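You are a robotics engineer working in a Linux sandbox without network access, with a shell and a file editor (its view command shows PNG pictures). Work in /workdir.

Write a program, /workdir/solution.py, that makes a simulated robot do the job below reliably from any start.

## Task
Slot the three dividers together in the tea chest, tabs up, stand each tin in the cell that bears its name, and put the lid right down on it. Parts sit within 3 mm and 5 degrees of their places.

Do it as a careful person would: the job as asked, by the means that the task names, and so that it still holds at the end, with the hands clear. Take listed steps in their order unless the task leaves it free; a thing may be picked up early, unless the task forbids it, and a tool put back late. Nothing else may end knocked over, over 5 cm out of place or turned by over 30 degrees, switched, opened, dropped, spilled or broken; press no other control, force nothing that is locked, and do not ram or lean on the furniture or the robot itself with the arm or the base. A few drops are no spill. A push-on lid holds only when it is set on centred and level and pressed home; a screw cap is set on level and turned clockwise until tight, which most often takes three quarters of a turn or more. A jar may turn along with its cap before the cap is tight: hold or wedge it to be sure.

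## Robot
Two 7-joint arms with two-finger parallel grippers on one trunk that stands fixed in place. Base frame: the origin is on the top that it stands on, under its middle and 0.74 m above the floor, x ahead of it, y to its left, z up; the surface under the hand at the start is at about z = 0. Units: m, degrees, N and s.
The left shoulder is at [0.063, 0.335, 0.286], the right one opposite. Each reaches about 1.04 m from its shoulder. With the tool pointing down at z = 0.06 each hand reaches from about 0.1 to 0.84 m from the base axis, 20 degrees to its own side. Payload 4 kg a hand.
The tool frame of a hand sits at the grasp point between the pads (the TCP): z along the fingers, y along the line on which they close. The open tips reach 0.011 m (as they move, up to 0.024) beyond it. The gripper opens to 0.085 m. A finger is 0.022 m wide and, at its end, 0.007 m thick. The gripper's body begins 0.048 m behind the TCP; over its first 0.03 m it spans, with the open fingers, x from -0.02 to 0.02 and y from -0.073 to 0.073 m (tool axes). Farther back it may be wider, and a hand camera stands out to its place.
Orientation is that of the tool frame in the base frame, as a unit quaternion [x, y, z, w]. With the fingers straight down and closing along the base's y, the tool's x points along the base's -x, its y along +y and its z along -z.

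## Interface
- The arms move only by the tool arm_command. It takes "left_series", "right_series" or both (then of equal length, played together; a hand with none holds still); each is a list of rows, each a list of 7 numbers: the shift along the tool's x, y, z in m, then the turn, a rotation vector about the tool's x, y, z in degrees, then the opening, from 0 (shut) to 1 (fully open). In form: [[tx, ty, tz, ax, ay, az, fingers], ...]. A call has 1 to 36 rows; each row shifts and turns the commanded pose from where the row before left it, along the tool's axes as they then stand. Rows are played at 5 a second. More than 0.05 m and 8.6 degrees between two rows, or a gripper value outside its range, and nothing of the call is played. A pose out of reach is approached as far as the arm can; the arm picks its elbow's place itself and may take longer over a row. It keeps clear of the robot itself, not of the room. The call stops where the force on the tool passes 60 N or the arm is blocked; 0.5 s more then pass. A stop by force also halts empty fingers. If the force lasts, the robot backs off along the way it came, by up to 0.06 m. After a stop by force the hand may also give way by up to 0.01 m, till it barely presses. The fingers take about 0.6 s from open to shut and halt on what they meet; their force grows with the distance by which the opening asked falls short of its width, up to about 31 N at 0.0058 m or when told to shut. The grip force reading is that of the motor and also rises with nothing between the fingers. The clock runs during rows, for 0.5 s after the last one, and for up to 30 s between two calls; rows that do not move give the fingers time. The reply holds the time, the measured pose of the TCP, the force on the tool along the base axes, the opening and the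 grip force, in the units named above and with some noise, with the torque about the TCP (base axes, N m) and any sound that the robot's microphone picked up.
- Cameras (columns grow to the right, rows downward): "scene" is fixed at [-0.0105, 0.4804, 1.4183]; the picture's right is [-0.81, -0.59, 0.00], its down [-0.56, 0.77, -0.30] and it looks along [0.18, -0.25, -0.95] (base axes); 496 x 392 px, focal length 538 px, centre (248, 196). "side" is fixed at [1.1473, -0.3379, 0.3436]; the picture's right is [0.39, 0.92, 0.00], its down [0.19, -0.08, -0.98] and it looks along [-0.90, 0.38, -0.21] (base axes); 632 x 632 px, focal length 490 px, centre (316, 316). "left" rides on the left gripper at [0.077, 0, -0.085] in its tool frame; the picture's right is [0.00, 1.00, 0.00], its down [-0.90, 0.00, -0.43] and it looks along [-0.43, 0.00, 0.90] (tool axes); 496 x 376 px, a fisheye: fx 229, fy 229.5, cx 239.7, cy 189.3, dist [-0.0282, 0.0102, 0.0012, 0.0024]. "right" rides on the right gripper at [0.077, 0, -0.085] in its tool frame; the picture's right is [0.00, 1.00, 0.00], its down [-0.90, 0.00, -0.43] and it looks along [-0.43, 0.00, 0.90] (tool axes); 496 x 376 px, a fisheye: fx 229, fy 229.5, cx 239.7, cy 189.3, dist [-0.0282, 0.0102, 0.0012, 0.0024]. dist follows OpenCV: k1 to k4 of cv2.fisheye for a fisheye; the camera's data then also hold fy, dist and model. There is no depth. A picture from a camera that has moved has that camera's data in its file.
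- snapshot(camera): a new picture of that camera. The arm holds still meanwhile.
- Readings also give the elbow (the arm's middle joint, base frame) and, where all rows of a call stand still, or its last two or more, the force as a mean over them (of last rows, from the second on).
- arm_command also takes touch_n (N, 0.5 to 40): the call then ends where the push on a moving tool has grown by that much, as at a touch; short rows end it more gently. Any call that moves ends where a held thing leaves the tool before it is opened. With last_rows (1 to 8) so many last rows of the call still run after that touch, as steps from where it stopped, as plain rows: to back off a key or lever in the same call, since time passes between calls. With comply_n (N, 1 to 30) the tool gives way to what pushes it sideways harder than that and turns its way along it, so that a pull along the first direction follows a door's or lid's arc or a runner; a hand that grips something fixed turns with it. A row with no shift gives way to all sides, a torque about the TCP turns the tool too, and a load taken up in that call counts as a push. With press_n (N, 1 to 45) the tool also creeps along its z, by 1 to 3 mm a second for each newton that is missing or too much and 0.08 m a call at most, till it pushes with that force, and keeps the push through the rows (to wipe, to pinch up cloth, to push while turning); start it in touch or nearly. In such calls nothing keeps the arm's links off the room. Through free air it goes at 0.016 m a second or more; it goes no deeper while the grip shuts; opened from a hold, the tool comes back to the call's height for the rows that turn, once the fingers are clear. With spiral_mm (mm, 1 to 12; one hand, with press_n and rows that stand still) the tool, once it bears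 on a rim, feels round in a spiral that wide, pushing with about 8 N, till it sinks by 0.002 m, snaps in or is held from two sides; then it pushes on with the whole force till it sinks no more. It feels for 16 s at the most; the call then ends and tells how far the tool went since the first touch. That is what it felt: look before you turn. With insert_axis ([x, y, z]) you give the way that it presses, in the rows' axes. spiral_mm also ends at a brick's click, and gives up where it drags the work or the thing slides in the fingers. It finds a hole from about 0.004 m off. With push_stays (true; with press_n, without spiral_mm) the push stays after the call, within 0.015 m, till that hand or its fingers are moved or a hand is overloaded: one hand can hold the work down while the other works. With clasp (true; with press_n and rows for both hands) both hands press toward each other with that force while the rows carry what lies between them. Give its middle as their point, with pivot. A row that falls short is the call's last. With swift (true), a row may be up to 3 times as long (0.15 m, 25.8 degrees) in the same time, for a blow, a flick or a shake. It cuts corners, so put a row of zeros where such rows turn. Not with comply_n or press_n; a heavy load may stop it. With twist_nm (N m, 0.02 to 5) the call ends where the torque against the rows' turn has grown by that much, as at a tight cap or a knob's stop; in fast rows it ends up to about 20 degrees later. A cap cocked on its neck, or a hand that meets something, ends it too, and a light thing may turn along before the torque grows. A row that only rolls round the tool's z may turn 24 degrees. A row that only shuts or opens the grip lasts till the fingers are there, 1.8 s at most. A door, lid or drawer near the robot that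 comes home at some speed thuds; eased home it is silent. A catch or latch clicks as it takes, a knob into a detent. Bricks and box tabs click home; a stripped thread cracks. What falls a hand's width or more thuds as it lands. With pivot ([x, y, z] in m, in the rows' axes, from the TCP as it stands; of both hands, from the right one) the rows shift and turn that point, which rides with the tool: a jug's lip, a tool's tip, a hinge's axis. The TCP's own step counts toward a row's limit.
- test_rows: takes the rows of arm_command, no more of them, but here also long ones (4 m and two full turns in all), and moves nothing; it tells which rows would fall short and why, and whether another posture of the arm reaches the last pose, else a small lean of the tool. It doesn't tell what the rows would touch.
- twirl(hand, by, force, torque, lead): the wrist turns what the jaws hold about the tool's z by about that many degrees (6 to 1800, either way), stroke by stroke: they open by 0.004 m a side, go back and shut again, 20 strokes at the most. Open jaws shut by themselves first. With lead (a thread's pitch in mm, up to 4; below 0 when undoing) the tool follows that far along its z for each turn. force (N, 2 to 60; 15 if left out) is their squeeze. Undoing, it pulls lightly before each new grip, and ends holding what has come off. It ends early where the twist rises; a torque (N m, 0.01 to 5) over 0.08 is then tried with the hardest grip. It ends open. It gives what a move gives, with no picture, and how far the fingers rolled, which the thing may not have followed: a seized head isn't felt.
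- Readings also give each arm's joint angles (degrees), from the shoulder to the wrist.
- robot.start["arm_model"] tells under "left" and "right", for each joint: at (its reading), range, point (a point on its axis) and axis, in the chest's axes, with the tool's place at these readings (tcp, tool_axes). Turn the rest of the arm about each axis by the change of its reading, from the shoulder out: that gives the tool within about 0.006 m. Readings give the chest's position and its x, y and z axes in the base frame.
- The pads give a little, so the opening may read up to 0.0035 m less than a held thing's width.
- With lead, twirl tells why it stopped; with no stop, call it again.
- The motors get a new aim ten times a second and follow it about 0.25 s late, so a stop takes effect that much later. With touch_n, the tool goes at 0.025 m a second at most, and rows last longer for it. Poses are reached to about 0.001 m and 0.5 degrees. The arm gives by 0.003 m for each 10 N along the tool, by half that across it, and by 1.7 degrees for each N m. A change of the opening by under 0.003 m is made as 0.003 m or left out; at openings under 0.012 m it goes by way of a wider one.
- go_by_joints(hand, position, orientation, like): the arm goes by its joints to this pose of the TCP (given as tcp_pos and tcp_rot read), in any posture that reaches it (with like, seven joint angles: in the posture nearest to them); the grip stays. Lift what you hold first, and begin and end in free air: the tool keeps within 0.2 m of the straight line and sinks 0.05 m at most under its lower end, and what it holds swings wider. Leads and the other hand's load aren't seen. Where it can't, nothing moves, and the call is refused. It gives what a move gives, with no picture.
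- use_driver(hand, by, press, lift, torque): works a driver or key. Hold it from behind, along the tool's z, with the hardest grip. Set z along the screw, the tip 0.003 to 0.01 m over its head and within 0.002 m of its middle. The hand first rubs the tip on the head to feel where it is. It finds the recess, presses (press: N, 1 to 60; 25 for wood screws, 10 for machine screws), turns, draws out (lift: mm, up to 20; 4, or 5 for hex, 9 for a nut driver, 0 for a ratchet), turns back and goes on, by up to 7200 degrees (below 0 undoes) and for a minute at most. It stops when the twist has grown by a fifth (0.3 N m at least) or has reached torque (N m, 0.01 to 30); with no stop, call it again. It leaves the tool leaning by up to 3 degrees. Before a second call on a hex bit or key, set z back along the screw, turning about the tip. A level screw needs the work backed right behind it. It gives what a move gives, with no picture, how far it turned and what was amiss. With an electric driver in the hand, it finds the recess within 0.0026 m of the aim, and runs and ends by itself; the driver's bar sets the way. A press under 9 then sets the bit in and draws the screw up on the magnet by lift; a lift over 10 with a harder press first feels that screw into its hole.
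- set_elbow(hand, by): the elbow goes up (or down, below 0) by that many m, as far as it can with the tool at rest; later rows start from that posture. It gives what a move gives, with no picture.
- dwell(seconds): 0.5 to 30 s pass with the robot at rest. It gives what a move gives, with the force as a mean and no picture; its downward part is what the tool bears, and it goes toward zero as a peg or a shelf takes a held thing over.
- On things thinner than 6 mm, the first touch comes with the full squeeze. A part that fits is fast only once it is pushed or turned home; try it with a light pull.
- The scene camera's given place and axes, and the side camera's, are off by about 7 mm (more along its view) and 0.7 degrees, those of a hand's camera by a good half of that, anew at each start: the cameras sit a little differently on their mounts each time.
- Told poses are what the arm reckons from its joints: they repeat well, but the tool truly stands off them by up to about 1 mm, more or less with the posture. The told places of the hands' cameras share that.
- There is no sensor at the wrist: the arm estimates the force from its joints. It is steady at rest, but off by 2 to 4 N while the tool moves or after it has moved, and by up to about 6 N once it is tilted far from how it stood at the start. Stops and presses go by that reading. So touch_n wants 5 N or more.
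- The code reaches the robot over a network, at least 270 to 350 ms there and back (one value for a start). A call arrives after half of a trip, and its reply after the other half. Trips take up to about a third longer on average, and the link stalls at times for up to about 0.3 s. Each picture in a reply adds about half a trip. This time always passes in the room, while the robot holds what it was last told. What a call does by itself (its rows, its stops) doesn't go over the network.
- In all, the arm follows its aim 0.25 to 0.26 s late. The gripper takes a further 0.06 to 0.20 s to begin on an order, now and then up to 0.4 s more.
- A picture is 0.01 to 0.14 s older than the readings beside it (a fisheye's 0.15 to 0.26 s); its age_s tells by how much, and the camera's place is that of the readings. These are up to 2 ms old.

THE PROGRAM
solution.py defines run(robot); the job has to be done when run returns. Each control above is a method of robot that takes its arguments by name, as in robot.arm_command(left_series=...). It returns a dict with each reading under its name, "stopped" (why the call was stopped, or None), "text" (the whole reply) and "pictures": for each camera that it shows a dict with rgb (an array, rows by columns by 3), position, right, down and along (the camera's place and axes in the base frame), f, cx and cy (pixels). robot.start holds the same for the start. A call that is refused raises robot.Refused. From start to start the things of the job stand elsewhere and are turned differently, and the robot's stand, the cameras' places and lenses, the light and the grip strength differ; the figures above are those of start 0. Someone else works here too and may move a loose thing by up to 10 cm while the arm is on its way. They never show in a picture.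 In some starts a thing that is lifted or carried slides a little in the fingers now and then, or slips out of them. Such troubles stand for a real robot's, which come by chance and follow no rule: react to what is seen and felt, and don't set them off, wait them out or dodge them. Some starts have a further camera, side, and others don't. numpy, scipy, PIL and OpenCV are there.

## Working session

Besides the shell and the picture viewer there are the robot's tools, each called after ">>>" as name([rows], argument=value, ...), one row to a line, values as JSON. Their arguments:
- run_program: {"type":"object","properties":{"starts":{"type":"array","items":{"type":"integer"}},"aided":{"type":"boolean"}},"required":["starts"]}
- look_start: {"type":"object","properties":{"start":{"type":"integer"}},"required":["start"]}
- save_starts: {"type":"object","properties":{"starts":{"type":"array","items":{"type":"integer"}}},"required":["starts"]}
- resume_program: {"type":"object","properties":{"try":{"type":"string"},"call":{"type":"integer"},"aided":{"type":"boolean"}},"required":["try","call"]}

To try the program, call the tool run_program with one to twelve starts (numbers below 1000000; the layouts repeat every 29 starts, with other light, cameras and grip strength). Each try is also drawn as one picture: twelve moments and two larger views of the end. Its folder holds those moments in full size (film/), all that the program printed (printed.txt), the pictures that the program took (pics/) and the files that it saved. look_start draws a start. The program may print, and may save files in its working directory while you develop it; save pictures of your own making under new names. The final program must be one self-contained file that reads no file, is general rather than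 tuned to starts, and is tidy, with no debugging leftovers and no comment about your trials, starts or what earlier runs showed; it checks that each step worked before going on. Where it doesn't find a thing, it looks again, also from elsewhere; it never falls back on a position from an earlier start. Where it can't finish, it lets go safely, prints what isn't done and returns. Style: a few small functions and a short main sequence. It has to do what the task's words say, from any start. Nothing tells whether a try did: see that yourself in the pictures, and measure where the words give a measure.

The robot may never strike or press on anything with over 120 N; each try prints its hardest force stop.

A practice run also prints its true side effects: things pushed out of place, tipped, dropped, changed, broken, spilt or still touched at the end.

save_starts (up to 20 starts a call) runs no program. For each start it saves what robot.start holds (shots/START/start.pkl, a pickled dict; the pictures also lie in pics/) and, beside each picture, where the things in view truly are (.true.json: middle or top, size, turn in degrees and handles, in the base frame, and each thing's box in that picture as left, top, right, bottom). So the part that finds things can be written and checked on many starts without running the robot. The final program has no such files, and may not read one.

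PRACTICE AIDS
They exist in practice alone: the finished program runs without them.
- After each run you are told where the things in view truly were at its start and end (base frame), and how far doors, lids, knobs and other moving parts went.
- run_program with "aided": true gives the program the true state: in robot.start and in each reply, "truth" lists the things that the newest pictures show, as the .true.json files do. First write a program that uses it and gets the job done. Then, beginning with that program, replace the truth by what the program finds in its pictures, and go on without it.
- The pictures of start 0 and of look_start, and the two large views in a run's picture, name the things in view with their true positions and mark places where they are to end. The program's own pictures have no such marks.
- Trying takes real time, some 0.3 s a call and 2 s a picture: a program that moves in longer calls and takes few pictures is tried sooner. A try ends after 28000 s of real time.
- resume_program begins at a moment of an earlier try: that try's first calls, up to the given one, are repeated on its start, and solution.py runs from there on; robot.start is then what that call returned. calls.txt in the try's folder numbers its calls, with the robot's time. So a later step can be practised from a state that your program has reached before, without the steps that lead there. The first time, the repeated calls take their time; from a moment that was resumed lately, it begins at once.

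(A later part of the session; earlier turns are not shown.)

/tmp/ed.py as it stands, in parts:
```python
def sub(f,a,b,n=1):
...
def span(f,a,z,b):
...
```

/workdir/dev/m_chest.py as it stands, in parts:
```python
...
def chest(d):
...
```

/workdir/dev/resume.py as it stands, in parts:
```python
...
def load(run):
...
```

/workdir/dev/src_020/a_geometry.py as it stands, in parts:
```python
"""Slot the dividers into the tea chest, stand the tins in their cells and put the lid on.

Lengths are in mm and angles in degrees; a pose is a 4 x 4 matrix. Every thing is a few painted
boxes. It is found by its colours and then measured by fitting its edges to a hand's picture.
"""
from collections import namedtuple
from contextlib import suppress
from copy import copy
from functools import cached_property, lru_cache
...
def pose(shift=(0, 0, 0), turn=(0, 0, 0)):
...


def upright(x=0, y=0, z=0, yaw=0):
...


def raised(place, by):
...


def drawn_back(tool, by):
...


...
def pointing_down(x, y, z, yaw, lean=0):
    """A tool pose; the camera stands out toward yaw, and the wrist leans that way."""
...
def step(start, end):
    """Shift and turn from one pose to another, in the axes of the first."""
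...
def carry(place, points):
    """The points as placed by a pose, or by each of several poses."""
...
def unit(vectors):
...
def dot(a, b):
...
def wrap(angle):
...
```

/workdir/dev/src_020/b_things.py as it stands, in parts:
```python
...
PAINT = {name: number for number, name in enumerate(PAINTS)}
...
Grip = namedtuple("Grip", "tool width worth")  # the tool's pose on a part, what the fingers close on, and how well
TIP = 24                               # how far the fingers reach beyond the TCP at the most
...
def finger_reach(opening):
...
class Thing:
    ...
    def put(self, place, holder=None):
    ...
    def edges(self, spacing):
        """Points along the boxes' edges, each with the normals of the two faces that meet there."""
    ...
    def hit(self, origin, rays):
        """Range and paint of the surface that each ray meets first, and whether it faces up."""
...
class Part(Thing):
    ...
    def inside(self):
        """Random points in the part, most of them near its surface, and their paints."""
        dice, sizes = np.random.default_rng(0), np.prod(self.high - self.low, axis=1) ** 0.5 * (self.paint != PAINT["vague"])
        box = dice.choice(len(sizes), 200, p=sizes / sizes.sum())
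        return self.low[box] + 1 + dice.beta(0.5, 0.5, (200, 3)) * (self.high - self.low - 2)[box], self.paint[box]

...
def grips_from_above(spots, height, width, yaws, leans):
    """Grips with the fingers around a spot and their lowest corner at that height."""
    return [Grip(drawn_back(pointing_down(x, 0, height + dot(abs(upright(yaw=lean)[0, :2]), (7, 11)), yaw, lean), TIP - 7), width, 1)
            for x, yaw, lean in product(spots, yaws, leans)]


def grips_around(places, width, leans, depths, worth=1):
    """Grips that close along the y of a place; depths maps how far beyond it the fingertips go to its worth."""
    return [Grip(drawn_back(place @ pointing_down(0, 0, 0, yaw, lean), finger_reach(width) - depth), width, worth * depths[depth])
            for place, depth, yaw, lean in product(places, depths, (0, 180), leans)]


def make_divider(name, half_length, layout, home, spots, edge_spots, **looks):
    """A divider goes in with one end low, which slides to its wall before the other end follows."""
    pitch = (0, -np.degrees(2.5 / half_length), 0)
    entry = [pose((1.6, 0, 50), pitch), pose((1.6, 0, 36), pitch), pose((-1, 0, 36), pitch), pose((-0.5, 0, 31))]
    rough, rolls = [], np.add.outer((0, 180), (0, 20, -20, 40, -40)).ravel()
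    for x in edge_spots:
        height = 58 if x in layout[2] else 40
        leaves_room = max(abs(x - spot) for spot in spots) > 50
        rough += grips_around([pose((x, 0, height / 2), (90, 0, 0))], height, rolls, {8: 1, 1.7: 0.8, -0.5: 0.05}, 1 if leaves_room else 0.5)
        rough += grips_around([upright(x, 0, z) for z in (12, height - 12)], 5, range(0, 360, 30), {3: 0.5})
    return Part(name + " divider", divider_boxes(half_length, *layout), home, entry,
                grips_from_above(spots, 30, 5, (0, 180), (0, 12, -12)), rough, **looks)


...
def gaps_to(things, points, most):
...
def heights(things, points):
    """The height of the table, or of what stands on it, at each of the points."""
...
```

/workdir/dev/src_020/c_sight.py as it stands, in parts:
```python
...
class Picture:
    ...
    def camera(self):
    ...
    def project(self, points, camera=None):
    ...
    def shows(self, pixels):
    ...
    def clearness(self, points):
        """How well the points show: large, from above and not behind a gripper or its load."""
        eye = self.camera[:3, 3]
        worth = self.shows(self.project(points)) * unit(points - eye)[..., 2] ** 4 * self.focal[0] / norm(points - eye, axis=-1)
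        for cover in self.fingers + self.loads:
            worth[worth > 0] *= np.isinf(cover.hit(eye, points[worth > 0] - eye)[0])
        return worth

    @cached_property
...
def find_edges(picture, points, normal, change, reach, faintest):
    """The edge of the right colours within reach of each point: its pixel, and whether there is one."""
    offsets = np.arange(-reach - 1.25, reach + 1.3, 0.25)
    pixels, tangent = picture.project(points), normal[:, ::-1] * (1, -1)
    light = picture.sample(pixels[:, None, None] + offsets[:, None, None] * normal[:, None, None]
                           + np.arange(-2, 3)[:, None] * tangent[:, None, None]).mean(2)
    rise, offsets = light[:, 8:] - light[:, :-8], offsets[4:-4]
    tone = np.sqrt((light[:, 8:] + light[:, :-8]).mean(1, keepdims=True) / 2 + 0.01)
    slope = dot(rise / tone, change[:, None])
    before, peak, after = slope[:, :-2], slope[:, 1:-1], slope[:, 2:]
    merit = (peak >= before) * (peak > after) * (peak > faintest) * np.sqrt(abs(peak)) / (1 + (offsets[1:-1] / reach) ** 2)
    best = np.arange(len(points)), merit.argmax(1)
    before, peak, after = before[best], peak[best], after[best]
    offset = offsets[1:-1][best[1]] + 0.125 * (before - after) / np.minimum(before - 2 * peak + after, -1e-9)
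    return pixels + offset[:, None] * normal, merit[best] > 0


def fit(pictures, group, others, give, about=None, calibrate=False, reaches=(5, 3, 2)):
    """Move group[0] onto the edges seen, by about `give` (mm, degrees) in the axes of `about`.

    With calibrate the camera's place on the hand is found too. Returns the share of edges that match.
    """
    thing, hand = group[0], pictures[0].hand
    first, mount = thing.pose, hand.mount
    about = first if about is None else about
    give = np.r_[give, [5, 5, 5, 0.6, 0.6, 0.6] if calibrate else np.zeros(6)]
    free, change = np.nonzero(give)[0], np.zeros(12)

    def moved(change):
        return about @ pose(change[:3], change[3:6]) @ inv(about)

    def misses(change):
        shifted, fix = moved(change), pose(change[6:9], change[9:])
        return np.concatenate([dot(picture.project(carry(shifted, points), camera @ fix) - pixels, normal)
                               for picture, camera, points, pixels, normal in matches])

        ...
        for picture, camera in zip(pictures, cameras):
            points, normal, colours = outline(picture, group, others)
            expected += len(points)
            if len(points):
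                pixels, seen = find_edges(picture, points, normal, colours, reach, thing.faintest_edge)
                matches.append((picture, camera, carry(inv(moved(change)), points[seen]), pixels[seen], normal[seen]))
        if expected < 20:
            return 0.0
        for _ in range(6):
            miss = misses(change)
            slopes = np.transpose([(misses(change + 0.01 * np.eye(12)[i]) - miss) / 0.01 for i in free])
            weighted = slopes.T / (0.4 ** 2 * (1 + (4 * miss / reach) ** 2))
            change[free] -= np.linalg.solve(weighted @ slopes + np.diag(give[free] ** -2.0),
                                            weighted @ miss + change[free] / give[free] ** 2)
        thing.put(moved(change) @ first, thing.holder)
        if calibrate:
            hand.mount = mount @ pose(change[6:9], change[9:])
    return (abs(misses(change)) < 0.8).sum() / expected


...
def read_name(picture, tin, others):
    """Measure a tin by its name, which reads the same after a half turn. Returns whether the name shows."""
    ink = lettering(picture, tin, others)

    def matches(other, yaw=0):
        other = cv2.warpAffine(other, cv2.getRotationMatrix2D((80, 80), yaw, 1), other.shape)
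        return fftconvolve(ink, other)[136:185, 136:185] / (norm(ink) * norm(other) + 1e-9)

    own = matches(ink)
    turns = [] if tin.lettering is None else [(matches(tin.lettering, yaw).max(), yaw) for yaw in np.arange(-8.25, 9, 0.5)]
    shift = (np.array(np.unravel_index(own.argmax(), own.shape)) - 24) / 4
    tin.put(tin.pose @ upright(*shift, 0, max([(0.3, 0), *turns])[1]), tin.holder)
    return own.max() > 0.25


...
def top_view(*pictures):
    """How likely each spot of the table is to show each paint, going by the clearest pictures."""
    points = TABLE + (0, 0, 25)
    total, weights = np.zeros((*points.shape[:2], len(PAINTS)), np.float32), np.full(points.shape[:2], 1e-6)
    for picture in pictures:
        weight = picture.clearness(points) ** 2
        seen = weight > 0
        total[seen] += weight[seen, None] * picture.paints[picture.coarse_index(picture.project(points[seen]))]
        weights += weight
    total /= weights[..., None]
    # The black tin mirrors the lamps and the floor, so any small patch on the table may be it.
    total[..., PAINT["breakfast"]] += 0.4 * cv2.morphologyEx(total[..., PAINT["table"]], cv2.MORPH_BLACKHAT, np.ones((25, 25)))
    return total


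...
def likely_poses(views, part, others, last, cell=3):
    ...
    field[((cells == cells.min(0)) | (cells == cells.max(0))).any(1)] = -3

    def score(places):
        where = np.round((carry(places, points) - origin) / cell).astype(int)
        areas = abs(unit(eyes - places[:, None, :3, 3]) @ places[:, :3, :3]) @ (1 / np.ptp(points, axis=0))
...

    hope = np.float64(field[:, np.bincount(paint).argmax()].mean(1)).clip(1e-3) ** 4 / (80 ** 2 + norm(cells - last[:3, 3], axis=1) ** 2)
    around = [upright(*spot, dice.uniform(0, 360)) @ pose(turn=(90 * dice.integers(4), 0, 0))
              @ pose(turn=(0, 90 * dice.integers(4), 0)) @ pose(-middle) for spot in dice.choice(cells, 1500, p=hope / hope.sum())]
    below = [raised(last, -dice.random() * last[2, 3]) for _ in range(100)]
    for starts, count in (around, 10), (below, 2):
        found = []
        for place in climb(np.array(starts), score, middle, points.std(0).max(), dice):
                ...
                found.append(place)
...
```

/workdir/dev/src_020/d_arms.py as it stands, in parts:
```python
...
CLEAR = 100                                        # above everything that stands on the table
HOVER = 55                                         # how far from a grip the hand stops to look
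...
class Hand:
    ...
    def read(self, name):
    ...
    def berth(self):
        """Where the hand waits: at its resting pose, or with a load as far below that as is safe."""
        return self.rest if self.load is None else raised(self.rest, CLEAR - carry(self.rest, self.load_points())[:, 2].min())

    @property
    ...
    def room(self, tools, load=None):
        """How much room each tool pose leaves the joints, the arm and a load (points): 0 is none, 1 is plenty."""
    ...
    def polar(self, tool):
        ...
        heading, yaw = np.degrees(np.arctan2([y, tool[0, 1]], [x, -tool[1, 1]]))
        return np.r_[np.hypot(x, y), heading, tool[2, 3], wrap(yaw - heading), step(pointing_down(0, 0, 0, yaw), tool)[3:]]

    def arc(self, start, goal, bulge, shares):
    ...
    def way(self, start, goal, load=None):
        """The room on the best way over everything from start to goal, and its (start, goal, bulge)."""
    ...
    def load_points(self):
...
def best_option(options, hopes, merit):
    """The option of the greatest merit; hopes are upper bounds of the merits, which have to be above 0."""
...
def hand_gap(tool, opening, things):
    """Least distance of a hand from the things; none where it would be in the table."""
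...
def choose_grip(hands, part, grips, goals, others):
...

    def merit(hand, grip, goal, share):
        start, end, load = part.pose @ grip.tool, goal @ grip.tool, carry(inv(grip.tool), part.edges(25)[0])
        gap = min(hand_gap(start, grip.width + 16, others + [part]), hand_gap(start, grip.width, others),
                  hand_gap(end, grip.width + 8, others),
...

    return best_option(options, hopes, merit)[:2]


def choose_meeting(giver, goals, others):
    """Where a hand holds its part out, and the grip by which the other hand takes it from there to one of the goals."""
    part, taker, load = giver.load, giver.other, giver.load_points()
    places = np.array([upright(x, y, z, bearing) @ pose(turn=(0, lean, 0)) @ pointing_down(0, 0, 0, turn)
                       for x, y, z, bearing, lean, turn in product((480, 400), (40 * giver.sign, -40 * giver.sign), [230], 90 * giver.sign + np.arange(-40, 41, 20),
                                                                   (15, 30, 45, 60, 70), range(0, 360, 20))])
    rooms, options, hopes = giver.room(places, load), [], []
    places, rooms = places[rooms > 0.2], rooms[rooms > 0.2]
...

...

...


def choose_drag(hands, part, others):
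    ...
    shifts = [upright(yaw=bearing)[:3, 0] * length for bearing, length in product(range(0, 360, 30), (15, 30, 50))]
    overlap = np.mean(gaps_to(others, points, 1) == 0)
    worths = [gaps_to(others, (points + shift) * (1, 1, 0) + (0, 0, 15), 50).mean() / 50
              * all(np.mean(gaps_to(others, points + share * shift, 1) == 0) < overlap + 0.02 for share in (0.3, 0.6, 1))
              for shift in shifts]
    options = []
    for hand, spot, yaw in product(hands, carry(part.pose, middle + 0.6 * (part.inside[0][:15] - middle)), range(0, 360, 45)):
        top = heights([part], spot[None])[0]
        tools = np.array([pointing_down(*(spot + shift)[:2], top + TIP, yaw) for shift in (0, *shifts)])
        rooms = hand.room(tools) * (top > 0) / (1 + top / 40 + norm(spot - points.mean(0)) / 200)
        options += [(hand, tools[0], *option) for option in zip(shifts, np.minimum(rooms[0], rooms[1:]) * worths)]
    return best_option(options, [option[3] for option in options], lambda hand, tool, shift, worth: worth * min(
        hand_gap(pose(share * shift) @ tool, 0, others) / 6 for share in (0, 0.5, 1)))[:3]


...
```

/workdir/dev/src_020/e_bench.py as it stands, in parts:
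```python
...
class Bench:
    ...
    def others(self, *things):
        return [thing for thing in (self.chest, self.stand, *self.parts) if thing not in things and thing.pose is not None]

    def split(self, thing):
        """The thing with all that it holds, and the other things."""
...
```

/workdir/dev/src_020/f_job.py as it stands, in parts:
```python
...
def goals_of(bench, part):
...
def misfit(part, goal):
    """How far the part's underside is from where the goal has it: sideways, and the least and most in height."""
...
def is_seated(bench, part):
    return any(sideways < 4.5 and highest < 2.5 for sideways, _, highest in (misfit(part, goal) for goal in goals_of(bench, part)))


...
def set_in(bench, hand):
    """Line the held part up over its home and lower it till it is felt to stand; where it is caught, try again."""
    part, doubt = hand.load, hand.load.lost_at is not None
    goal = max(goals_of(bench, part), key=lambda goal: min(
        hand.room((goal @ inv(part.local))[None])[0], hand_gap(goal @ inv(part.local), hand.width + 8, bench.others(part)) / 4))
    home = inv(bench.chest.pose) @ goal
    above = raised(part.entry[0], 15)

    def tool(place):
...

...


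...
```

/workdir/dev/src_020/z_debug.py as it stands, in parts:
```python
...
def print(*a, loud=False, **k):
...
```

```bash
cd /workdir; export OMP_NUM_THREADS=1 OPENBLAS_NUM_THREADS=1; python - <<'EOF'
exec(open('/workdir/dev/ed.py').read())
B,C,D,E,F='b_things.py','c_sight.py','d_arms.py','e_bench.py','f_job.py'
span('a_geometry.py','"""Slot the','from collections','''"""Slot the dividers into the tea chest, stand the tins in their cells and put the lid on.

Every thing is modelled as a few painted boxes. It is found by its colours in the hands' pictures and
measured by fitting its edges. Each part is then picked up, lined up over its home, lowered till it is
felt to stand, and looked at again; one that is moved or slips away is sought and taken afresh.
The job itself is at the end of the file. Lengths are in mm, angles in degrees; a pose is a 4 x 4 matrix.
"""
''')
sub(B,'''        dice, sizes = np.random.default_rng(0), np.prod(self.high - self.low, axis=1) ** 0.5 * (self.paint != PAINT["vague"])
''','''        dice = np.random.default_rng(0)
        sizes = np.prod(self.high - self.low, axis=1) ** 0.5 * (self.paint != PAINT["vague"])
''')
sub(B,'''    return [Grip(drawn_back(pointing_down(x, 0, height + dot(abs(upright(yaw=lean)[0, :2]), (7, 11)), yaw, lean), TIP - 7), width, 1)
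            for x, yaw, lean in product(spots, yaws, leans)]
''','''    heights = {lean: height + dot(abs(upright(yaw=lean)[0, :2]), (7, 11)) for lean in leans}
    return [Grip(drawn_back(pointing_down(x, 0, heights[lean], yaw, lean), TIP - 7), width, 1)
            for x, yaw, lean in product(spots, yaws, leans)]
'''.replace('heights','pads'))
sub(B,'''    return [Grip(drawn_back(place @ pointing_down(0, 0, 0, yaw, lean), finger_reach(width) - depth), width, worth * depths[depth])
''','''    return [Grip(drawn_back(place @ pointing_down(0, 0, 0, yaw, lean), finger_reach(width) - depth),
                 width, worth * depths[depth])
''')
sub(B,'''        leaves_room = max(abs(x - spot) for spot in spots) > 50
        rough += grips_around([pose((x, 0, height / 2), (90, 0, 0))], height, rolls, {8: 1, 1.7: 0.8, -0.5: 0.05}, 1 if leaves_room else 0.5)
''','''        worth = 1 if max(abs(x - spot) for spot in spots) > 50 else 0.5    # more where the other hand has room
        rough += grips_around([pose((x, 0, height / 2), (90, 0, 0))], height, rolls, {8: 1, 1.7: 0.8, -0.5: 0.05}, worth)
''')
sub(C,'''        eye = self.camera[:3, 3]
        worth = self.shows(self.project(points)) * unit(points - eye)[..., 2] ** 4 * self.focal[0] / norm(points - eye, axis=-1)
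        for cover in self.fingers + self.loads:
            worth[worth > 0] *= np.isinf(cover.hit(eye, points[worth > 0] - eye)[0])
''','''        eye = self.camera[:3, 3]
        sights = points - eye
        worth = self.shows(self.project(points)) * unit(sights)[..., 2] ** 4 * self.focal[0] / norm(sights, axis=-1)
        for cover in self.fingers + self.loads:
            worth[worth > 0] *= np.isinf(cover.hit(eye, sights[worth > 0])[0])
''')
sub(C,'''    merit = (peak >= before) * (peak > after) * (peak > faintest) * np.sqrt(abs(peak)) / (1 + (offsets[1:-1] / reach) ** 2)
''','''    is_edge = (peak >= before) & (peak > after) & (peak > faintest)
    merit = is_edge * np.sqrt(abs(peak)) / (1 + (offsets[1:-1] / reach) ** 2)
''')
sub(C,'''    turns = [] if tin.lettering is None else [(matches(tin.lettering, yaw).max(), yaw) for yaw in np.arange(-8.25, 9, 0.5)]
''','''    yaws = [] if tin.lettering is None else np.arange(-8.25, 9, 0.5)
    turns = [(matches(tin.lettering, yaw).max(), yaw) for yaw in yaws]
''')
sub(C,'''    total[..., PAINT["breakfast"]] += 0.4 * cv2.morphologyEx(total[..., PAINT["table"]], cv2.MORPH_BLACKHAT, np.ones((25, 25)))
''','''    patches = cv2.morphologyEx(total[..., PAINT["table"]], cv2.MORPH_BLACKHAT, np.ones((25, 25)))
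    total[..., PAINT["breakfast"]] += 0.4 * patches
''')
span(C,'    hope = np.float64(field','    below = [','''    hope = np.float64(field[:, np.bincount(paint).argmax()].mean(1)).clip(1e-3) ** 4
    hope /= 80 ** 2 + norm(cells - last[:3, 3], axis=1) ** 2
    around = [upright(*spot, dice.uniform(0, 360)) @ pose(turn=(90 * dice.integers(4), 0, 0))
              @ pose(turn=(0, 90 * dice.integers(4), 0)) @ pose(-middle)
              for spot in dice.choice(cells, 1500, p=hope / hope.sum())]
''')
sub(D,'''        return self.rest if self.load is None else raised(self.rest, CLEAR - carry(self.rest, self.load_points())[:, 2].min())
''','''        if self.load is None:
            return self.rest
        return raised(self.rest, CLEAR - carry(self.rest, self.load_points())[:, 2].min())
''')
sub(D,'''        return np.r_[np.hypot(x, y), heading, tool[2, 3], wrap(yaw - heading), step(pointing_down(0, 0, 0, yaw), tool)[3:]]
''','''        tilt = step(pointing_down(0, 0, 0, yaw), tool)[3:]
        return np.r_[np.hypot(x, y), heading, tool[2, 3], wrap(yaw - heading), tilt]
''')
span(D,'        gap = min(hand_gap(start','    return best_option(options, hopes, merit)[:2]','''        hover = drawn_back(start, HOVER)
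        gap = min(hand_gap(start, grip.width + 16, others + [part]), hand_gap(start, grip.width, others),
                  hand_gap(hover, grip.width + 16, others + [part]), hand_gap(end, grip.width + 8, others))
        if gap < 0.5:
            return 0
        return share * min((gap - 0.5) / 4, hand.way(hand.pose, hover)[0], hand.way(start, end, load)[0])

''')
span(D,'    places = np.array([upright(x, y, z, bearing)','    rooms, options, hopes = giver','''    places = np.array([upright(x, y * giver.sign, 230, 90 * giver.sign + off) @ pose(turn=(0, lean, 0))
                       @ pointing_down(0, 0, 0, turn) for x, y, off, lean, turn
                       in product((480, 400), (40, -40), range(-40, 41, 20), (15, 30, 45, 60, 70), range(0, 360, 20))])
''')
span(D,'    options = []\n    for hand, spot, yaw in product(hands, carry','        top = heights','''    options, spots = [], carry(part.pose, middle + 0.6 * (part.inside[0][:15] - middle))
    for hand, spot, yaw in product(hands, spots, range(0, 360, 45)):
''')
sub(D,'''        options += [(hand, tools[0], *option) for option in zip(shifts, np.minimum(rooms[0], rooms[1:]) * worths)]
    return best_option(options, [option[3] for option in options], lambda hand, tool, shift, worth: worth * min(
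        hand_gap(pose(share * shift) @ tool, 0, others) / 6 for share in (0, 0.5, 1)))[:3]
''','''        options += [(hand, tools[0], *option) for option in zip(shifts, np.minimum(rooms[0], rooms[1:]) * worths)]
    return best_option(options, [option[3] for option in options], lambda hand, tool, shift, worth: worth * min(
        hand_gap(pose(share * shift) @ tool, 0, others) / 6 for share in (0, 0.5, 1)))[:3]
''')
sub(E,'''        return [thing for thing in (self.chest, self.stand, *self.parts) if thing not in things and thing.pose is not None]
''','''        """The things whose places are known, but for these."""
        known = [thing for thing in (self.chest, self.stand, *self.parts) if thing.pose is not None]
        return [thing for thing in known if thing not in things]
''')
sub(F,'''    return any(sideways < 4.5 and highest < 2.5 for sideways, _, highest in (misfit(part, goal) for goal in goals_of(bench, part)))
''','''    misfits = [misfit(part, goal) for goal in goals_of(bench, part)]
    return any(sideways < 4.5 and highest < 2.5 for sideways, _, highest in misfits)
''')
span(F,'''    part, doubt = hand.load, hand.load.lost_at is not None''','''    above = raised(part.entry''','''    part, doubt = hand.load, hand.load.lost_at is not None
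    home = inv(bench.chest.pose) @ choose_goal(hand, goals_of(bench, part), bench.others(part))
''')
sub(D,'def choose_meeting(','''def choose_goal(hand, goals, others):
    """The goal at which the hand that holds the part has the most room."""
    tools = np.array(goals) @ inv(hand.load.local)
    return goals[np.minimum(hand.room(tools), [hand_gap(tool, hand.width + 8, others) / 4 for tool in tools]).argmax()]


def choose_meeting(''')
EOF
awk 'length>120{print FILENAME":"FNR": "length": "$0}' src/[a-y]_*.py; cat > dev/lint.py <<'EOF'
import ast,re,glob
s=''.join(open(f).read() for f in sorted(glob.glob('/workdir/src/[a-y]_*.py'))); t=ast.parse(s)
names=[n.name for n in ast.walk(t) if isinstance(n,(ast.FunctionDef,ast.ClassDef))]+[x.id for n in t.body if isinstance(n,ast.Assign) for y in n.targets for x in ast.walk(y) if isinstance(x,ast.Name)]
names+=[a.asname or a.name for n in t.body if isinstance(n,(ast.Import,ast.ImportFrom)) for a in n.names]
for n in sorted(set(names)):
    if len(re.findall(r'\b%s\b'%n,s))<2: print('unused',n)
for f in ast.walk(t):
    if isinstance(f,ast.FunctionDef):
        st={x.id for x in ast.walk(f) if isinstance(x,ast.Name) and isinstance(x.ctx,ast.Store)}|{a.arg for a in f.args.args}; ld={x.id for x in ast.walk(f) if isinstance(x,ast.Name) and isinstance(x.ctx,ast.Load)}
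        if st-ld-{'_','self'}: print(f.name,st-ld-{'_'})
        if f.end_lineno-f.lineno>27: print('long',f.name,f.end_lineno-f.lineno)
print(len(s.split('\n')),'lines',sum(isinstance(f,ast.FunctionDef) for f in ast.walk(t)),'functions')
EOF
python dev/lint.py
```

```text
src/b_things.py:193: 121:         rough += grips_around([pose((x, 0, height / 2), (90, 0, 0))], height, rolls, {8: 1, 1.7: 0.8, -0.5: 0.05}, worth)
src/d_arms.py:318: 121:               * all(np.mean(gaps_to(others, points + share * shift, 1) == 0) < overlap + 0.02 for share in (0.3, 0.6, 1))
unused run
long outline 28
long fit 39
long likely_places 29
long likely_poses 31
long install 28
1553 lines 154 functions
```

```bash
cd /workdir; export OMP_NUM_THREADS=1 OPENBLAS_NUM_THREADS=1; python - <<'EOF'
exec(open('/workdir/dev/ed.py').read())
B,C,D,E,F='b_things.py','c_sight.py','d_arms.py','e_bench.py','f_job.py'
sub(B,'''        rough += grips_around([pose((x, 0, height / 2), (90, 0, 0))], height, rolls, {8: 1, 1.7: 0.8, -0.5: 0.05}, worth)
''','''        face = pose((x, 0, height / 2), (90, 0, 0))
        rough += grips_around([face], height, rolls, {8: 1, 1.7: 0.8, -0.5: 0.05}, worth)
''')
sub(D,'''    overlap = np.mean(gaps_to(others, points, 1) == 0)
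    worths = [gaps_to(others, (points + shift) * (1, 1, 0) + (0, 0, 15), 50).mean() / 50
              * all(np.mean(gaps_to(others, points + share * shift, 1) == 0) < overlap + 0.02 for share in (0.3, 0.6, 1))
              for shift in shifts]
''','''
    def overlap(shift):
        return np.mean(gaps_to(others, points + shift, 1) == 0)

    worths = [gaps_to(others, (points + shift) * (1, 1, 0) + (0, 0, 15), 50).mean() / 50
              * all(overlap(share * shift) < overlap(0) + 0.02 for share in (0.3, 0.6, 1)) for shift in shifts]
''')
sub(C,'''def fit(pictures, group''','''def least_misses(misses, change, give, reach):
    """The change, of about `give` at the most, that makes the misses small; those near `reach` hardly count."""
    free, change = np.nonzero(give)[0], change.copy()
    for _ in range(6):
        miss = misses(change)
        slopes = np.transpose([(misses(change + 0.01 * np.eye(len(give))[i]) - miss) / 0.01 for i in free])
        weighted = slopes.T / (0.4 ** 2 * (1 + (4 * miss / reach) ** 2))
        change[free] -= np.linalg.solve(weighted @ slopes + np.diag(give[free] ** -2.0),
                                        weighted @ miss + change[free] / give[free] ** 2)
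    return change


def fit(pictures, group''')
sub(C,'''    give = np.r_[give, [5, 5, 5, 0.6, 0.6, 0.6] if calibrate else np.zeros(6)]
    free, change = np.nonzero(give)[0], np.zeros(12)
''','''    give, change = np.r_[give, [5, 5, 5, 0.6, 0.6, 0.6] if calibrate else np.zeros(6)], np.zeros(12)
''')
span(C,'''        for _ in range(6):
            miss = misses(change)
            slopes = np.transpose([(misses(change + 0.01 * np.eye(12)''','        thing.put(moved(change) @ first','''        change = least_misses(misses, change, give, reach)
''')
EOF
python dev/lint.py; sh dev/build.sh; python dev/t_stand3.py 018_start70; python dev/t_loc.py 020_start88 2>&1 | tail -5
```

```text
unused run
long outline 28
long fit 33
long likely_places 29
long likely_poses 31
long install 28
1562 lines 156 functions
1644 solution.py
start70 0.72 0.5 0.4 5s | 0.71 1.7 0.6 5s | 0.85 0.8 -0.3 4s
start88 45 twin t gain 0.46 share 0.65 off [-0.  1.] foot 5.8/6 tilt 0/0 20s
start88 114 lemon  gain 2.03 share 0.81 off [1. 2.] foot -0.0/0 tilt 0/0 17s
start88 219 assam  gain 1.94 share 0.93 off [2. 1.] foot -0.0/0 tilt 0/0 20s
```

>>> run_program(starts=[90,91,92,93,94,95,96,97,98,99,100,101], aided=true)

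```text
start 90: the program ran to its end; ended at 740 s after 240 calls; force stops 0; side effects: none; picture: runs/021_start90/film.png
truly, at the start (base frame, m): tea chest middle [0.288, -0.065, 0.027], turned -80.0 degrees; mint tin middle [0.468, -0.45, 0.031], turned 123.0 degrees; assam tin middle [0.282, -0.266, 0.031], turned 178.0 degrees; earl grey tin middle [0.46, -0.227, 0.031], turned -60.0 degrees; lemon tin middle [0.191, -0.249, 0.031], turned -34.0 degrees; rooibos tin middle [0.553, -0.292, 0.031], turned -66.0 degrees; breakfast tin middle [0.247, -0.415, 0.031], turned 45.0 degrees; twin tab divider middle [0.296, 0.148, 0.035], turned 1.0 degrees; long divider middle [0.297, 0.103, 0.035], turned 1.0 degrees; middle tab divider middle [0.296, 0.193, 0.035], turned 1.0 degrees; tea chest lid middle [0.295, 0.385, 0.028], turned 62.0 degrees; divider stand middle [0.296, 0.148, 0.011], turned -89.0 degrees; mug middle [0.59, -0.6, 0.048], turned 40.0 degrees
truly, at the end (base frame, m): tea chest middle [0.288, -0.065, 0.027], turned -80.0 degrees; mint tin middle [0.244, 0.009, 0.041], turned -80.0 degrees; assam tin middle [0.255, -0.05, 0.041], turned 100.0 degrees; earl grey tin middle [0.268, -0.127, 0.041], turned 101.0 degrees; lemon tin middle [0.304, 0.019, 0.041], turned -80.0 degrees; rooibos tin middle [0.313, -0.037, 0.041], turned 100.0 degrees; breakfast tin middle [0.328, -0.118, 0.041], turned -80.0 degrees; twin tab divider middle [0.278, -0.008, 0.039], turned 10.0 degrees; long divider middle [0.288, -0.064, 0.039], turned -80.0 degrees; middle tab divider middle [0.29, -0.079, 0.039], turned 10.0 degrees; tea chest lid middle [0.289, -0.065, 0.074], turned -80.0 degrees; mug middle [0.59, 0.5, 0.048], turned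 40.0 degrees; mug middle [0.59, -0.6, 0.048], turned 40.0 degrees

start 91: the program ran to its end; ended at 746 s after 218 calls; force stops 0; side effects: none; picture: runs/021_start91/film.png
truly, at the start (base frame, m): tea chest middle [0.314, -0.006, 0.027], turned -82.0 degrees; mint tin middle [0.281, 0.279, 0.031], turned 141.0 degrees; assam tin middle [0.384, 0.321, 0.031], turned 73.0 degrees; earl grey tin middle [0.225, 0.176, 0.031], turned 47.0 degrees; lemon tin middle [0.527, 0.13, 0.031], turned -110.0 degrees; rooibos tin middle [0.335, 0.185, 0.031], turned 122.0 degrees; breakfast tin middle [0.456, 0.451, 0.031], turned -5.0 degrees; twin tab divider middle [0.219, -0.228, 0.035], turned -169.0 degrees; long divider middle [0.21, -0.184, 0.035], turned -169.0 degrees; middle tab divider middle [0.227, -0.272, 0.035], turned -169.0 degrees; tea chest lid middle [0.296, -0.45, 0.028], turned 47.0 degrees; divider stand middle [0.219, -0.228, 0.011], turned 101.0 degrees
truly, at the end (base frame, m): tea chest middle [0.313, -0.006, 0.027], turned -82.0 degrees; mint tin middle [0.273, 0.07, 0.041], turned -83.0 degrees; assam tin middle [0.28, 0.011, 0.041], turned -82.0 degrees; earl grey tin middle [0.292, -0.068, 0.041], turned 98.0 degrees; lemon tin middle [0.332, 0.078, 0.041], turned 98.0 degrees; rooibos tin middle [0.342, 0.019, 0.041], turned 97.0 degrees; breakfast tin middle [0.352, -0.06, 0.041], turned 98.0 degrees; twin tab divider middle [0.306, 0.05, 0.039], turned 8.0 degrees; long divider middle [0.313, -0.006, 0.039], turned -82.0 degrees; middle tab divider middle [0.315, -0.021, 0.039], turned 8.0 degrees; tea chest lid middle [0.314, -0.005, 0.074], turned -82.0 degrees; mug middle [0.06, -0.55, 0.048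], turned -140.0 degrees; mug middle [0.06, 0.55, 0.048], turned -140.0 degrees; divider stand middle [0.219, -0.227, 0.011], turned 101.0 degrees

start 92: the program ran to its end; ended at 677 s after 207 calls; force stops 0; side effects: none; picture: runs/021_start92/film.png
truly, at the start (base frame, m): tea chest middle [0.308, -0.011, 0.027], turned 86.0 degrees; mint tin middle [0.348, 0.27, 0.031], turned 119.0 degrees; assam tin middle [0.475, 0.244, 0.031], turned -17.0 degrees; earl grey tin middle [0.157, 0.098, 0.031], turned -81.0 degrees; lemon tin middle [0.485, 0.039, 0.031], turned -44.0 degrees; rooibos tin middle [0.366, 0.184, 0.031], turned 89.0 degrees; breakfast tin middle [0.468, 0.457, 0.031], turned -100.0 degrees; twin tab divider middle [0.312, -0.227, 0.035], turned 171.0 degrees; long divider middle [0.319, -0.182, 0.035], turned 171.0 degrees; middle tab divider middle [0.305, -0.271, 0.035], turned 171.0 degrees; tea chest lid middle [0.38, -0.387, 0.028], turned 0.0 degrees; divider stand middle [0.312, -0.227, 0.011], turned 81.0 degrees
truly, at the end (base frame, m): tea chest middle [0.308, -0.011, 0.027], turned 86.0 degrees; mint tin middle [0.334, -0.093, 0.041], turned 85.0 degrees; assam tin middle [0.338, -0.034, 0.041], turned -94.0 degrees; earl grey tin middle [0.343, 0.045, 0.041], turned -94.0 degrees; lemon tin middle [0.272, -0.09, 0.041], turned -93.0 degrees; rooibos tin middle [0.276, -0.03, 0.041], turned 86.0 degrees; breakfast tin middle [0.281, 0.049, 0.041], turned -94.0 degrees; twin tab divider middle [0.305, -0.068, 0.039], turned 176.0 degrees; long divider middle [0.308, -0.011, 0.039], turned 87.0 degrees; middle tab divider middle [0.309, 0.004, 0.039], turned 176.0 degrees; tea chest lid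 middle [0.308, -0.01, 0.074], turned 86.0 degrees; divider stand middle [0.312, -0.227, 0.011], turned 81.0 degrees; mug middle [0.06, -0.55, 0.048], turned -140.0 degrees; mug middle [0.06, 0.55, 0.048], turned -140.0 degrees

start 93: the program ran to its end; ended at 804 s after 253 calls; force stops 0; side effects: none; picture: runs/021_start93/film.png
truly, at the start (base frame, m): tea chest middle [0.334, -0.017, 0.027], turned 89.0 degrees; mint tin middle [0.328, 0.415, 0.031], turned -179.0 degrees; assam tin middle [0.518, 0.2, 0.031], turned -123.0 degrees; earl grey tin middle [0.131, 0.207, 0.031], turned 33.0 degrees; lemon tin middle [0.32, 0.174, 0.031], turned 16.0 degrees; rooibos tin middle [0.296, 0.319, 0.031], turned 102.0 degrees; breakfast tin middle [0.454, 0.471, 0.031], turned -53.0 degrees; twin tab divider middle [0.228, -0.224, 0.035], turned 178.0 degrees; long divider middle [0.229, -0.179, 0.035], turned 178.0 degrees; middle tab divider middle [0.226, -0.269, 0.035], turned 178.0 degrees; tea chest lid middle [0.318, -0.455, 0.028], turned 131.0 degrees; divider stand middle [0.228, -0.224, 0.011], turned 88.0 degrees
truly, at the end (base frame, m): tea chest middle [0.334, -0.017, 0.027], turned 89.0 degrees; mint tin middle [0.364, -0.098, 0.041], turned 88.0 degrees; assam tin middle [0.364, -0.038, 0.041], turned 88.0 degrees; earl grey tin middle [0.366, 0.04, 0.041], turned 89.0 degrees; lemon tin middle [0.303, -0.097, 0.041], turned -91.0 degrees; rooibos tin middle [0.303, -0.037, 0.041], turned 88.0 degrees; breakfast tin middle [0.305, 0.043, 0.041], turned -92.0 degrees; twin tab divider middle [0.333, -0.075, 0.039], turned 179.0 degrees; long divider middle [0.335, -0.017, 0.039], turned 89.0 degrees; middle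 tab divider middle [0.334, -0.002, 0.039], turned 178.0 degrees; tea chest lid middle [0.334, -0.017, 0.074], turned 89.0 degrees; mug middle [0.06, -0.55, 0.048], turned -140.0 degrees; mug middle [0.06, 0.55, 0.048], turned -140.0 degrees; divider stand middle [0.228, -0.224, 0.011], turned 88.0 degrees
#180 t575 the assam tin was missed by the fingers

start 94: the program ran to its end; ended at 914 s after 272 calls; force stops 0; side effects: none; picture: runs/021_start94/film.png
truly, at the start (base frame, m): tea chest middle [0.276, 0.025, 0.027], turned -20.0 degrees; mint tin middle [0.157, 0.484, 0.031], turned 133.0 degrees; assam tin middle [0.413, 0.365, 0.031], turned 44.0 degrees; earl grey tin middle [0.169, 0.249, 0.031], turned -17.0 degrees; lemon tin middle [0.428, 0.24, 0.031], turned 72.0 degrees; rooibos tin middle [0.271, 0.353, 0.031], turned 96.0 degrees; breakfast tin middle [0.539, 0.346, 0.031], turned 171.0 degrees; twin tab divider middle [0.269, -0.169, 0.035], turned 172.0 degrees; long divider middle [0.275, -0.124, 0.035], turned 172.0 degrees; middle tab divider middle [0.262, -0.214, 0.035], turned 172.0 degrees; tea chest lid middle [0.347, -0.388, 0.028], turned 137.0 degrees; divider stand middle [0.269, -0.169, 0.011], turned 82.0 degrees
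truly, at the end (base frame, m): tea chest middle [0.276, 0.025, 0.027], turned -20.0 degrees; mint tin middle [0.19, 0.024, 0.041], turned -20.0 degrees; assam tin middle [0.246, 0.004, 0.041], turned -22.0 degrees; earl grey tin middle [0.322, -0.023, 0.041], turned 161.0 degrees; lemon tin middle [0.212, 0.08, 0.041], turned 160.0 degrees; rooibos tin middle [0.267, 0.06, 0.041], turned -20.0 degrees; breakfast tin middle [0.343, 0.033, 0.041], turned -20.0 degrees; twin tab divider middle [0.222, 0.044, 0.039], turned 70.0 degrees; long divider middle [0.276, 0.025, 0.039], turned -20.0 degrees; middle tab divider middle [0.292, 0.02, 0.039], turned 70.0 degrees; tea chest lid middle [0.277, 0.025, 0.074], turned 160.0 degrees; divider stand middle [0.269, -0.169, 0.011], turned 82.0 degrees; mug middle [0.01, -0.5, 0.048], turned -140.0 degrees
#85 t306 the lemon tin is not where it was
#146 t506 the breakfast tin slipped out of the fingers

start 95: the program ran to its end; ended at 710 s after 222 calls; force stops 0; side effects: none; picture: runs/021_start95/film.png
truly, at the start (base frame, m): tea chest middle [0.316, -0.029, 0.027], turned 145.0 degrees; mint tin middle [0.177, 0.328, 0.031], turned -57.0 degrees; assam tin middle [0.476, 0.312, 0.031], turned 90.0 degrees; earl grey tin middle [0.124, 0.15, 0.031], turned 158.0 degrees; lemon tin middle [0.338, 0.183, 0.031], turned 53.0 degrees; rooibos tin middle [0.296, 0.306, 0.031], turned -122.0 degrees; breakfast tin middle [0.282, 0.492, 0.031], turned 3.0 degrees; twin tab divider middle [0.367, -0.277, 0.035], turned 179.0 degrees; long divider middle [0.368, -0.232, 0.035], turned 179.0 degrees; middle tab divider middle [0.367, -0.322, 0.035], turned 179.0 degrees; tea chest lid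 middle [0.277, -0.505, 0.028], turned -149.0 degrees; divider stand middle [0.367, -0.277, 0.011], turned 89.0 degrees
truly, at the end (base frame, m): tea chest middle [0.316, -0.029, 0.027], turned 145.0 degrees; mint tin middle [0.399, -0.051, 0.041], turned -35.0 degrees; assam tin middle [0.35, -0.015, 0.041], turned 145.0 degrees; earl grey tin middle [0.284, 0.031, 0.041], turned 145.0 degrees; lemon tin middle [0.365, -0.1, 0.041], turned 144.0 degrees; rooibos tin middle [0.316, -0.065, 0.041], turned -35.0 degrees; breakfast tin middle [0.25, -0.021, 0.041], turned -35.0 degrees; twin tab divider middle [0.363, -0.061, 0.039], turned -125.0 degrees; long divider middle [0.316, -0.029, 0.039], turned 145.0 degrees; middle tab divider middle [0.303, -0.02, 0.039], turned -125.0 degrees; tea chest lid middle [0.317, -0.028, 0.074], turned -35.0 degrees; divider stand middle [0.367, -0.276, 0.011], turned 89.0 degrees; mug middle [0.01, 0.5, 0.048], turned -140.0 degrees

start 96: the program ran to its end; ended at 759 s after 241 calls; force stops 0; side effects: none; picture: runs/021_start96/film.png
truly, at the start (base frame, m): tea chest middle [0.27, -0.057, 0.027], turned -151.0 degrees; mint tin middle [0.416, -0.432, 0.031], turned -97.0 degrees; assam tin middle [0.296, -0.363, 0.031], turned -81.0 degrees; earl grey tin middle [0.498, -0.238, 0.031], turned -174.0 degrees; lemon tin middle [0.329, -0.218, 0.031], turned 117.0 degrees; rooibos tin middle [0.431, -0.357, 0.031], turned -79.0 degrees; breakfast tin middle [0.198, -0.371, 0.031], turned -70.0 degrees; twin tab divider middle [0.385, 0.159, 0.035], turned -23.0 degrees; long divider middle [0.367, 0.117, 0.035], turned -23.0 degrees; middle tab divider middle [0.402, 0.2, 0.035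], turned -23.0 degrees; tea chest lid middle [0.249, 0.356, 0.028], turned 12.0 degrees; divider stand middle [0.385, 0.159, 0.011], turned -113.0 degrees; mug middle [0.59, -0.6, 0.048], turned 40.0 degrees
truly, at the end (base frame, m): tea chest middle [0.27, -0.056, 0.027], turned -151.0 degrees; mint tin middle [0.322, 0.011, 0.041], turned 29.0 degrees; assam tin middle [0.273, -0.018, 0.041], turned 29.0 degrees; earl grey tin middle [0.203, -0.059, 0.041], turned 29.0 degrees; lemon tin middle [0.354, -0.045, 0.041], turned -151.0 degrees; rooibos tin middle [0.302, -0.073, 0.041], turned 28.0 degrees; breakfast tin middle [0.233, -0.111, 0.041], turned -151.0 degrees; twin tab divider middle [0.32, -0.028, 0.039], turned -61.0 degrees; long divider middle [0.27, -0.056, 0.039], turned -151.0 degrees; middle tab divider middle [0.257, -0.063, 0.039], turned -61.0 degrees; tea chest lid middle [0.27, -0.055, 0.074], turned -151.0 degrees; mug middle [0.59, 0.5, 0.048], turned 40.0 degrees; mug middle [0.59, -0.6, 0.048], turned 40.0 degrees; divider stand middle [0.385, 0.159, 0.011], turned -113.0 degrees

start 97: the program ran to its end; ended at 766 s after 252 calls; force stops 0; side effects: none; picture: runs/021_start97/film.png
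truly, at the start (base frame, m): tea chest middle [0.207, -0.029, 0.027], turned -179.0 degrees; mint tin middle [0.161, 0.392, 0.031], turned 67.0 degrees; assam tin middle [0.499, 0.094, 0.031], turned -72.0 degrees; earl grey tin middle [0.265, 0.148, 0.031], turned 172.0 degrees; lemon tin middle [0.373, 0.055, 0.031], turned 48.0 degrees; rooibos tin middle [0.177, 0.254, 0.031], turned -156.0 degrees; breakfast tin middle [0.329, 0.347, 0.031], turned 77.0 degrees; twin tab divider middle [0.282, -0.307, 0.035], turned 170.0 degrees; long divider middle [0.29, -0.263, 0.035], turned 170.0 degrees; middle tab divider middle [0.275, -0.352, 0.035], turned 170.0 degrees; tea chest lid middle [0.244, -0.522, 0.028], turned -33.0 degrees; divider stand middle [0.282, -0.307, 0.011], turned 80.0 degrees
truly, at the end (base frame, m): tea chest middle [0.207, -0.029, 0.027], turned -179.0 degrees; mint tin middle [0.287, 0.002, 0.041], turned -1.0 degrees; assam tin middle [0.227, 0.001, 0.041], turned 0.0 degrees; earl grey tin middle [0.147, 0.001, 0.041], turned -180.0 degrees; lemon tin middle [0.287, -0.06, 0.041], turned 180.0 degrees; rooibos tin middle [0.228, -0.059, 0.041], turned 1.0 degrees; breakfast tin middle [0.147, -0.061, 0.041], turned 1.0 degrees; twin tab divider middle [0.264, -0.029, 0.039], turned -89.0 degrees; long divider middle [0.207, -0.03, 0.039], turned -179.0 degrees; middle tab divider middle [0.192, -0.03, 0.039], turned -89.0 degrees; tea chest lid middle [0.208, -0.029, 0.074], turned 1.0 degrees; divider stand middle [0.283, -0.307, 0.011], turned 80.0 degrees; mug middle [0.01, 0.5, 0.048], turned -140.0 degrees

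start 98: the program ran to its end; ended at 899 s after 271 calls; force stops 0; side effects: none; picture: runs/021_start98/film.png
truly, at the start (base frame, m): tea chest middle [0.349, 0.006, 0.027], turned 77.0 degrees; mint tin middle [0.335, 0.295, 0.031], turned 171.0 degrees; assam tin middle [0.288, 0.189, 0.031], turned -178.0 degrees; earl grey tin middle [0.186, 0.105, 0.031], turned 4.0 degrees; lemon tin middle [0.371, 0.19, 0.031], turned 98.0 degrees; rooibos tin middle [0.045, 0.193, 0.031], turned -161.0 degrees; breakfast tin middle [0.515, 0.276, 0.031], turned -139.0 degrees; twin tab divider middle [0.248, -0.229, 0.035], turned 163.0 degrees; long divider middle [0.261, -0.186, 0.035], turned 163.0 degrees; middle tab divider middle [0.235, -0.272, 0.035], turned 163.0 degrees; tea chest lid middle [0.27, -0.455, 0.028], turned -50.0 degrees; divider stand middle [0.248, -0.229, 0.011], turned 73.0 degrees
truly, at the end (base frame, m): tea chest middle [0.348, 0.006, 0.027], turned 77.0 degrees; mint tin middle [0.36, -0.079, 0.041], turned 76.0 degrees; assam tin middle [0.373, -0.022, 0.041], turned -103.0 degrees; earl grey tin middle [0.391, 0.057, 0.041], turned -103.0 degrees; lemon tin middle [0.301, -0.065, 0.041], turned 77.0 degrees; rooibos tin middle [0.314, -0.008, 0.041], turned -103.0 degrees; breakfast tin middle [0.331, 0.071, 0.041], turned -103.0 degrees; twin tab divider middle [0.335, -0.051, 0.039], turned 167.0 degrees; long divider middle [0.348, 0.006, 0.039], turned 77.0 degrees; middle tab divider middle [0.351, 0.021, 0.039], turned 167.0 degrees; tea chest lid middle [0.348, 0.006, 0.074], turned -103.0 degrees; mug middle [0.06, -0.55, 0.048], turned -140.0 degrees; mug middle [0.06, 0.55, 0.048], turned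 -140.0 degrees; divider stand middle [0.248, -0.229, 0.011], turned 73.0 degrees
#212 t712 the earl grey tin was missed by the fingers

start 99: the program ran to its end; ended at 804 s after 261 calls; force stops 0; side effects: none; picture: runs/021_start99/film.png
truly, at the start (base frame, m): tea chest middle [0.291, 0.033, 0.027], turned 107.0 degrees; mint tin middle [0.203, 0.401, 0.031], turned 118.0 degrees; assam tin middle [0.495, 0.265, 0.031], turned 134.0 degrees; earl grey tin middle [0.078, 0.104, 0.031], turned 148.0 degrees; lemon tin middle [0.268, 0.236, 0.031], turned -51.0 degrees; rooibos tin middle [0.125, 0.227, 0.031], turned 112.0 degrees; breakfast tin middle [0.363, 0.506, 0.031], turned 163.0 degrees; twin tab divider middle [0.202, -0.191, 0.035], turned -170.0 degrees; long divider middle [0.194, -0.147, 0.035], turned -170.0 degrees; middle tab divider middle [0.21, -0.236, 0.035], turned -170.0 degrees; tea chest lid middle [0.317, -0.397, 0.028], turned 167.0 degrees; divider stand middle [0.202, -0.191, 0.011], turned 100.0 degrees
truly, at the end (base frame, m): tea chest middle [0.291, 0.033, 0.027], turned 107.0 degrees; mint tin middle [0.344, -0.035, 0.041], turned -72.0 degrees; assam tin middle [0.327, 0.022, 0.041], turned 107.0 degrees; earl grey tin middle [0.303, 0.099, 0.041], turned 107.0 degrees; lemon tin middle [0.286, -0.052, 0.041], turned -73.0 degrees; rooibos tin middle [0.27, 0.004, 0.041], turned 107.0 degrees; breakfast tin middle [0.245, 0.08, 0.041], turned 108.0 degrees; twin tab divider middle [0.309, -0.022, 0.039], turned -163.0 degrees; long divider middle [0.292, 0.033, 0.039], turned 107.0 degrees; middle tab divider middle [0.287, 0.048, 0.039], turned -162.0 degrees; tea chest lid middle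 [0.292, 0.034, 0.074], turned 108.0 degrees; mug middle [0.06, -0.55, 0.048], turned -140.0 degrees; mug middle [0.06, 0.55, 0.048], turned -140.0 degrees; divider stand middle [0.202, -0.192, 0.011], turned 100.0 degrees
#202 t614 the earl grey tin slipped out of the fingers

start 100: the program ran to its end; ended at 1198 s after 339 calls; force stops 0; side effects: none; picture: runs/021_start100/film.png
truly, at the start (base frame, m): tea chest middle [0.373, -0.006, 0.027], turned 7.0 degrees; mint tin middle [0.219, 0.281, 0.031], turned -31.0 degrees; assam tin middle [0.476, 0.278, 0.031], turned 175.0 degrees; earl grey tin middle [0.349, 0.149, 0.031], turned 97.0 degrees; lemon tin middle [0.498, 0.179, 0.031], turned 80.0 degrees; rooibos tin middle [0.175, 0.164, 0.031], turned 79.0 degrees; breakfast tin middle [0.461, 0.434, 0.031], turned -66.0 degrees; twin tab divider middle [0.4, -0.235, 0.035], turned -177.0 degrees; long divider middle [0.397, -0.19, 0.035], turned -177.0 degrees; middle tab divider middle [0.402, -0.28, 0.035], turned -177.0 degrees; tea chest lid middle [0.366, -0.506, 0.028], turned -127.0 degrees; divider stand middle [0.4, -0.235, 0.011], turned 93.0 degrees
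truly, at the end (base frame, m): tea chest middle [0.374, -0.006, 0.027], turned 7.0 degrees; mint tin middle [0.299, -0.047, 0.041], turned 7.0 degrees; assam tin middle [0.356, -0.039, 0.041], turned 7.0 degrees; earl grey tin middle [0.436, -0.03, 0.041], turned 6.0 degrees; lemon tin middle [0.291, 0.014, 0.041], turned 6.0 degrees; rooibos tin middle [0.349, 0.02, 0.041], turned 7.0 degrees; breakfast tin middle [0.429, 0.03, 0.041], turned -173.0 degrees; twin tab divider middle [0.316, -0.012, 0.039], turned 97.0 degrees; long divider middle [0.373, -0.006, 0.039], turned 7.0 degrees; middle tab divider middle [0.389, -0.004, 0.039], turned 96.0 degrees; tea chest lid middle [0.374, -0.005, 0.074], turned -173.0 degrees; divider stand middle [0.4, -0.235, 0.011], turned 93.0 degrees; mug middle [0.06, 0.5, 0.048], turned -140.0 degrees; mug middle [0.06, -0.6, 0.048], turned -140.0 degrees
#144 t489 the mint tin slipped out of the fingers
#162 t567 there is no room for the hands
#230 t830 the assam tin was missed by the fingers
#248 t902 the assam tin slipped out of the fingers
#266 t961 the assam tin slipped out of the fingers

start 101: the program ran to its end; ended at 760 s after 238 calls; force stops 0; side effects: none; picture: runs/021_start101/film.png
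truly, at the start (base frame, m): tea chest middle [0.341, -0.004, 0.027], turned 168.0 degrees; mint tin middle [0.136, 0.39, 0.031], turned 81.0 degrees; assam tin middle [0.456, 0.194, 0.031], turned 43.0 degrees; earl grey tin middle [0.16, 0.108, 0.031], turned -175.0 degrees; lemon tin middle [0.291, 0.174, 0.031], turned 100.0 degrees; rooibos tin middle [0.181, 0.292, 0.031], turned -1.0 degrees; breakfast tin middle [0.418, 0.431, 0.031], turned -32.0 degrees; twin tab divider middle [0.433, -0.214, 0.035], turned -173.0 degrees; long divider middle [0.427, -0.169, 0.035], turned -173.0 degrees; middle tab divider middle [0.439, -0.258, 0.035], turned -173.0 degrees; tea chest lid middle [0.414, -0.397, 0.028], turned 165.0 degrees; divider stand middle [0.433, -0.214, 0.011], turned 97.0 degrees
truly, at the end (base frame, m): tea chest middle [0.341, -0.003, 0.027], turned 168.0 degrees; mint tin middle [0.426, 0.009, 0.041], turned -12.0 degrees; assam tin middle [0.368, 0.021, 0.041], turned 168.0 degrees; earl grey tin middle [0.289, 0.039, 0.041], turned -12.0 degrees; lemon tin middle [0.412, -0.051, 0.041], turned 168.0 degrees; rooibos tin middle [0.353, -0.038, 0.041], turned 168.0 degrees; breakfast tin middle [0.278, -0.02, 0.041], turned -13.0 degrees; twin tab divider middle [0.397, -0.016, 0.039], turned -103.0 degrees; long divider middle [0.341, -0.003, 0.039], turned 167.0 degrees; middle tab divider middle [0.326, 0.001, 0.039], turned -102.0 degrees; tea chest lid middle [0.342, -0.003, 0.074], turned 167.0 degrees; divider stand middle [0.433, -0.214, 0.011], turned 97.0 degrees; mug middle [0.06, 0.55, 0.048], turned -140.0 degrees; mug middle [0.06, -0.55, 0.048], turned -140.0 degrees
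```

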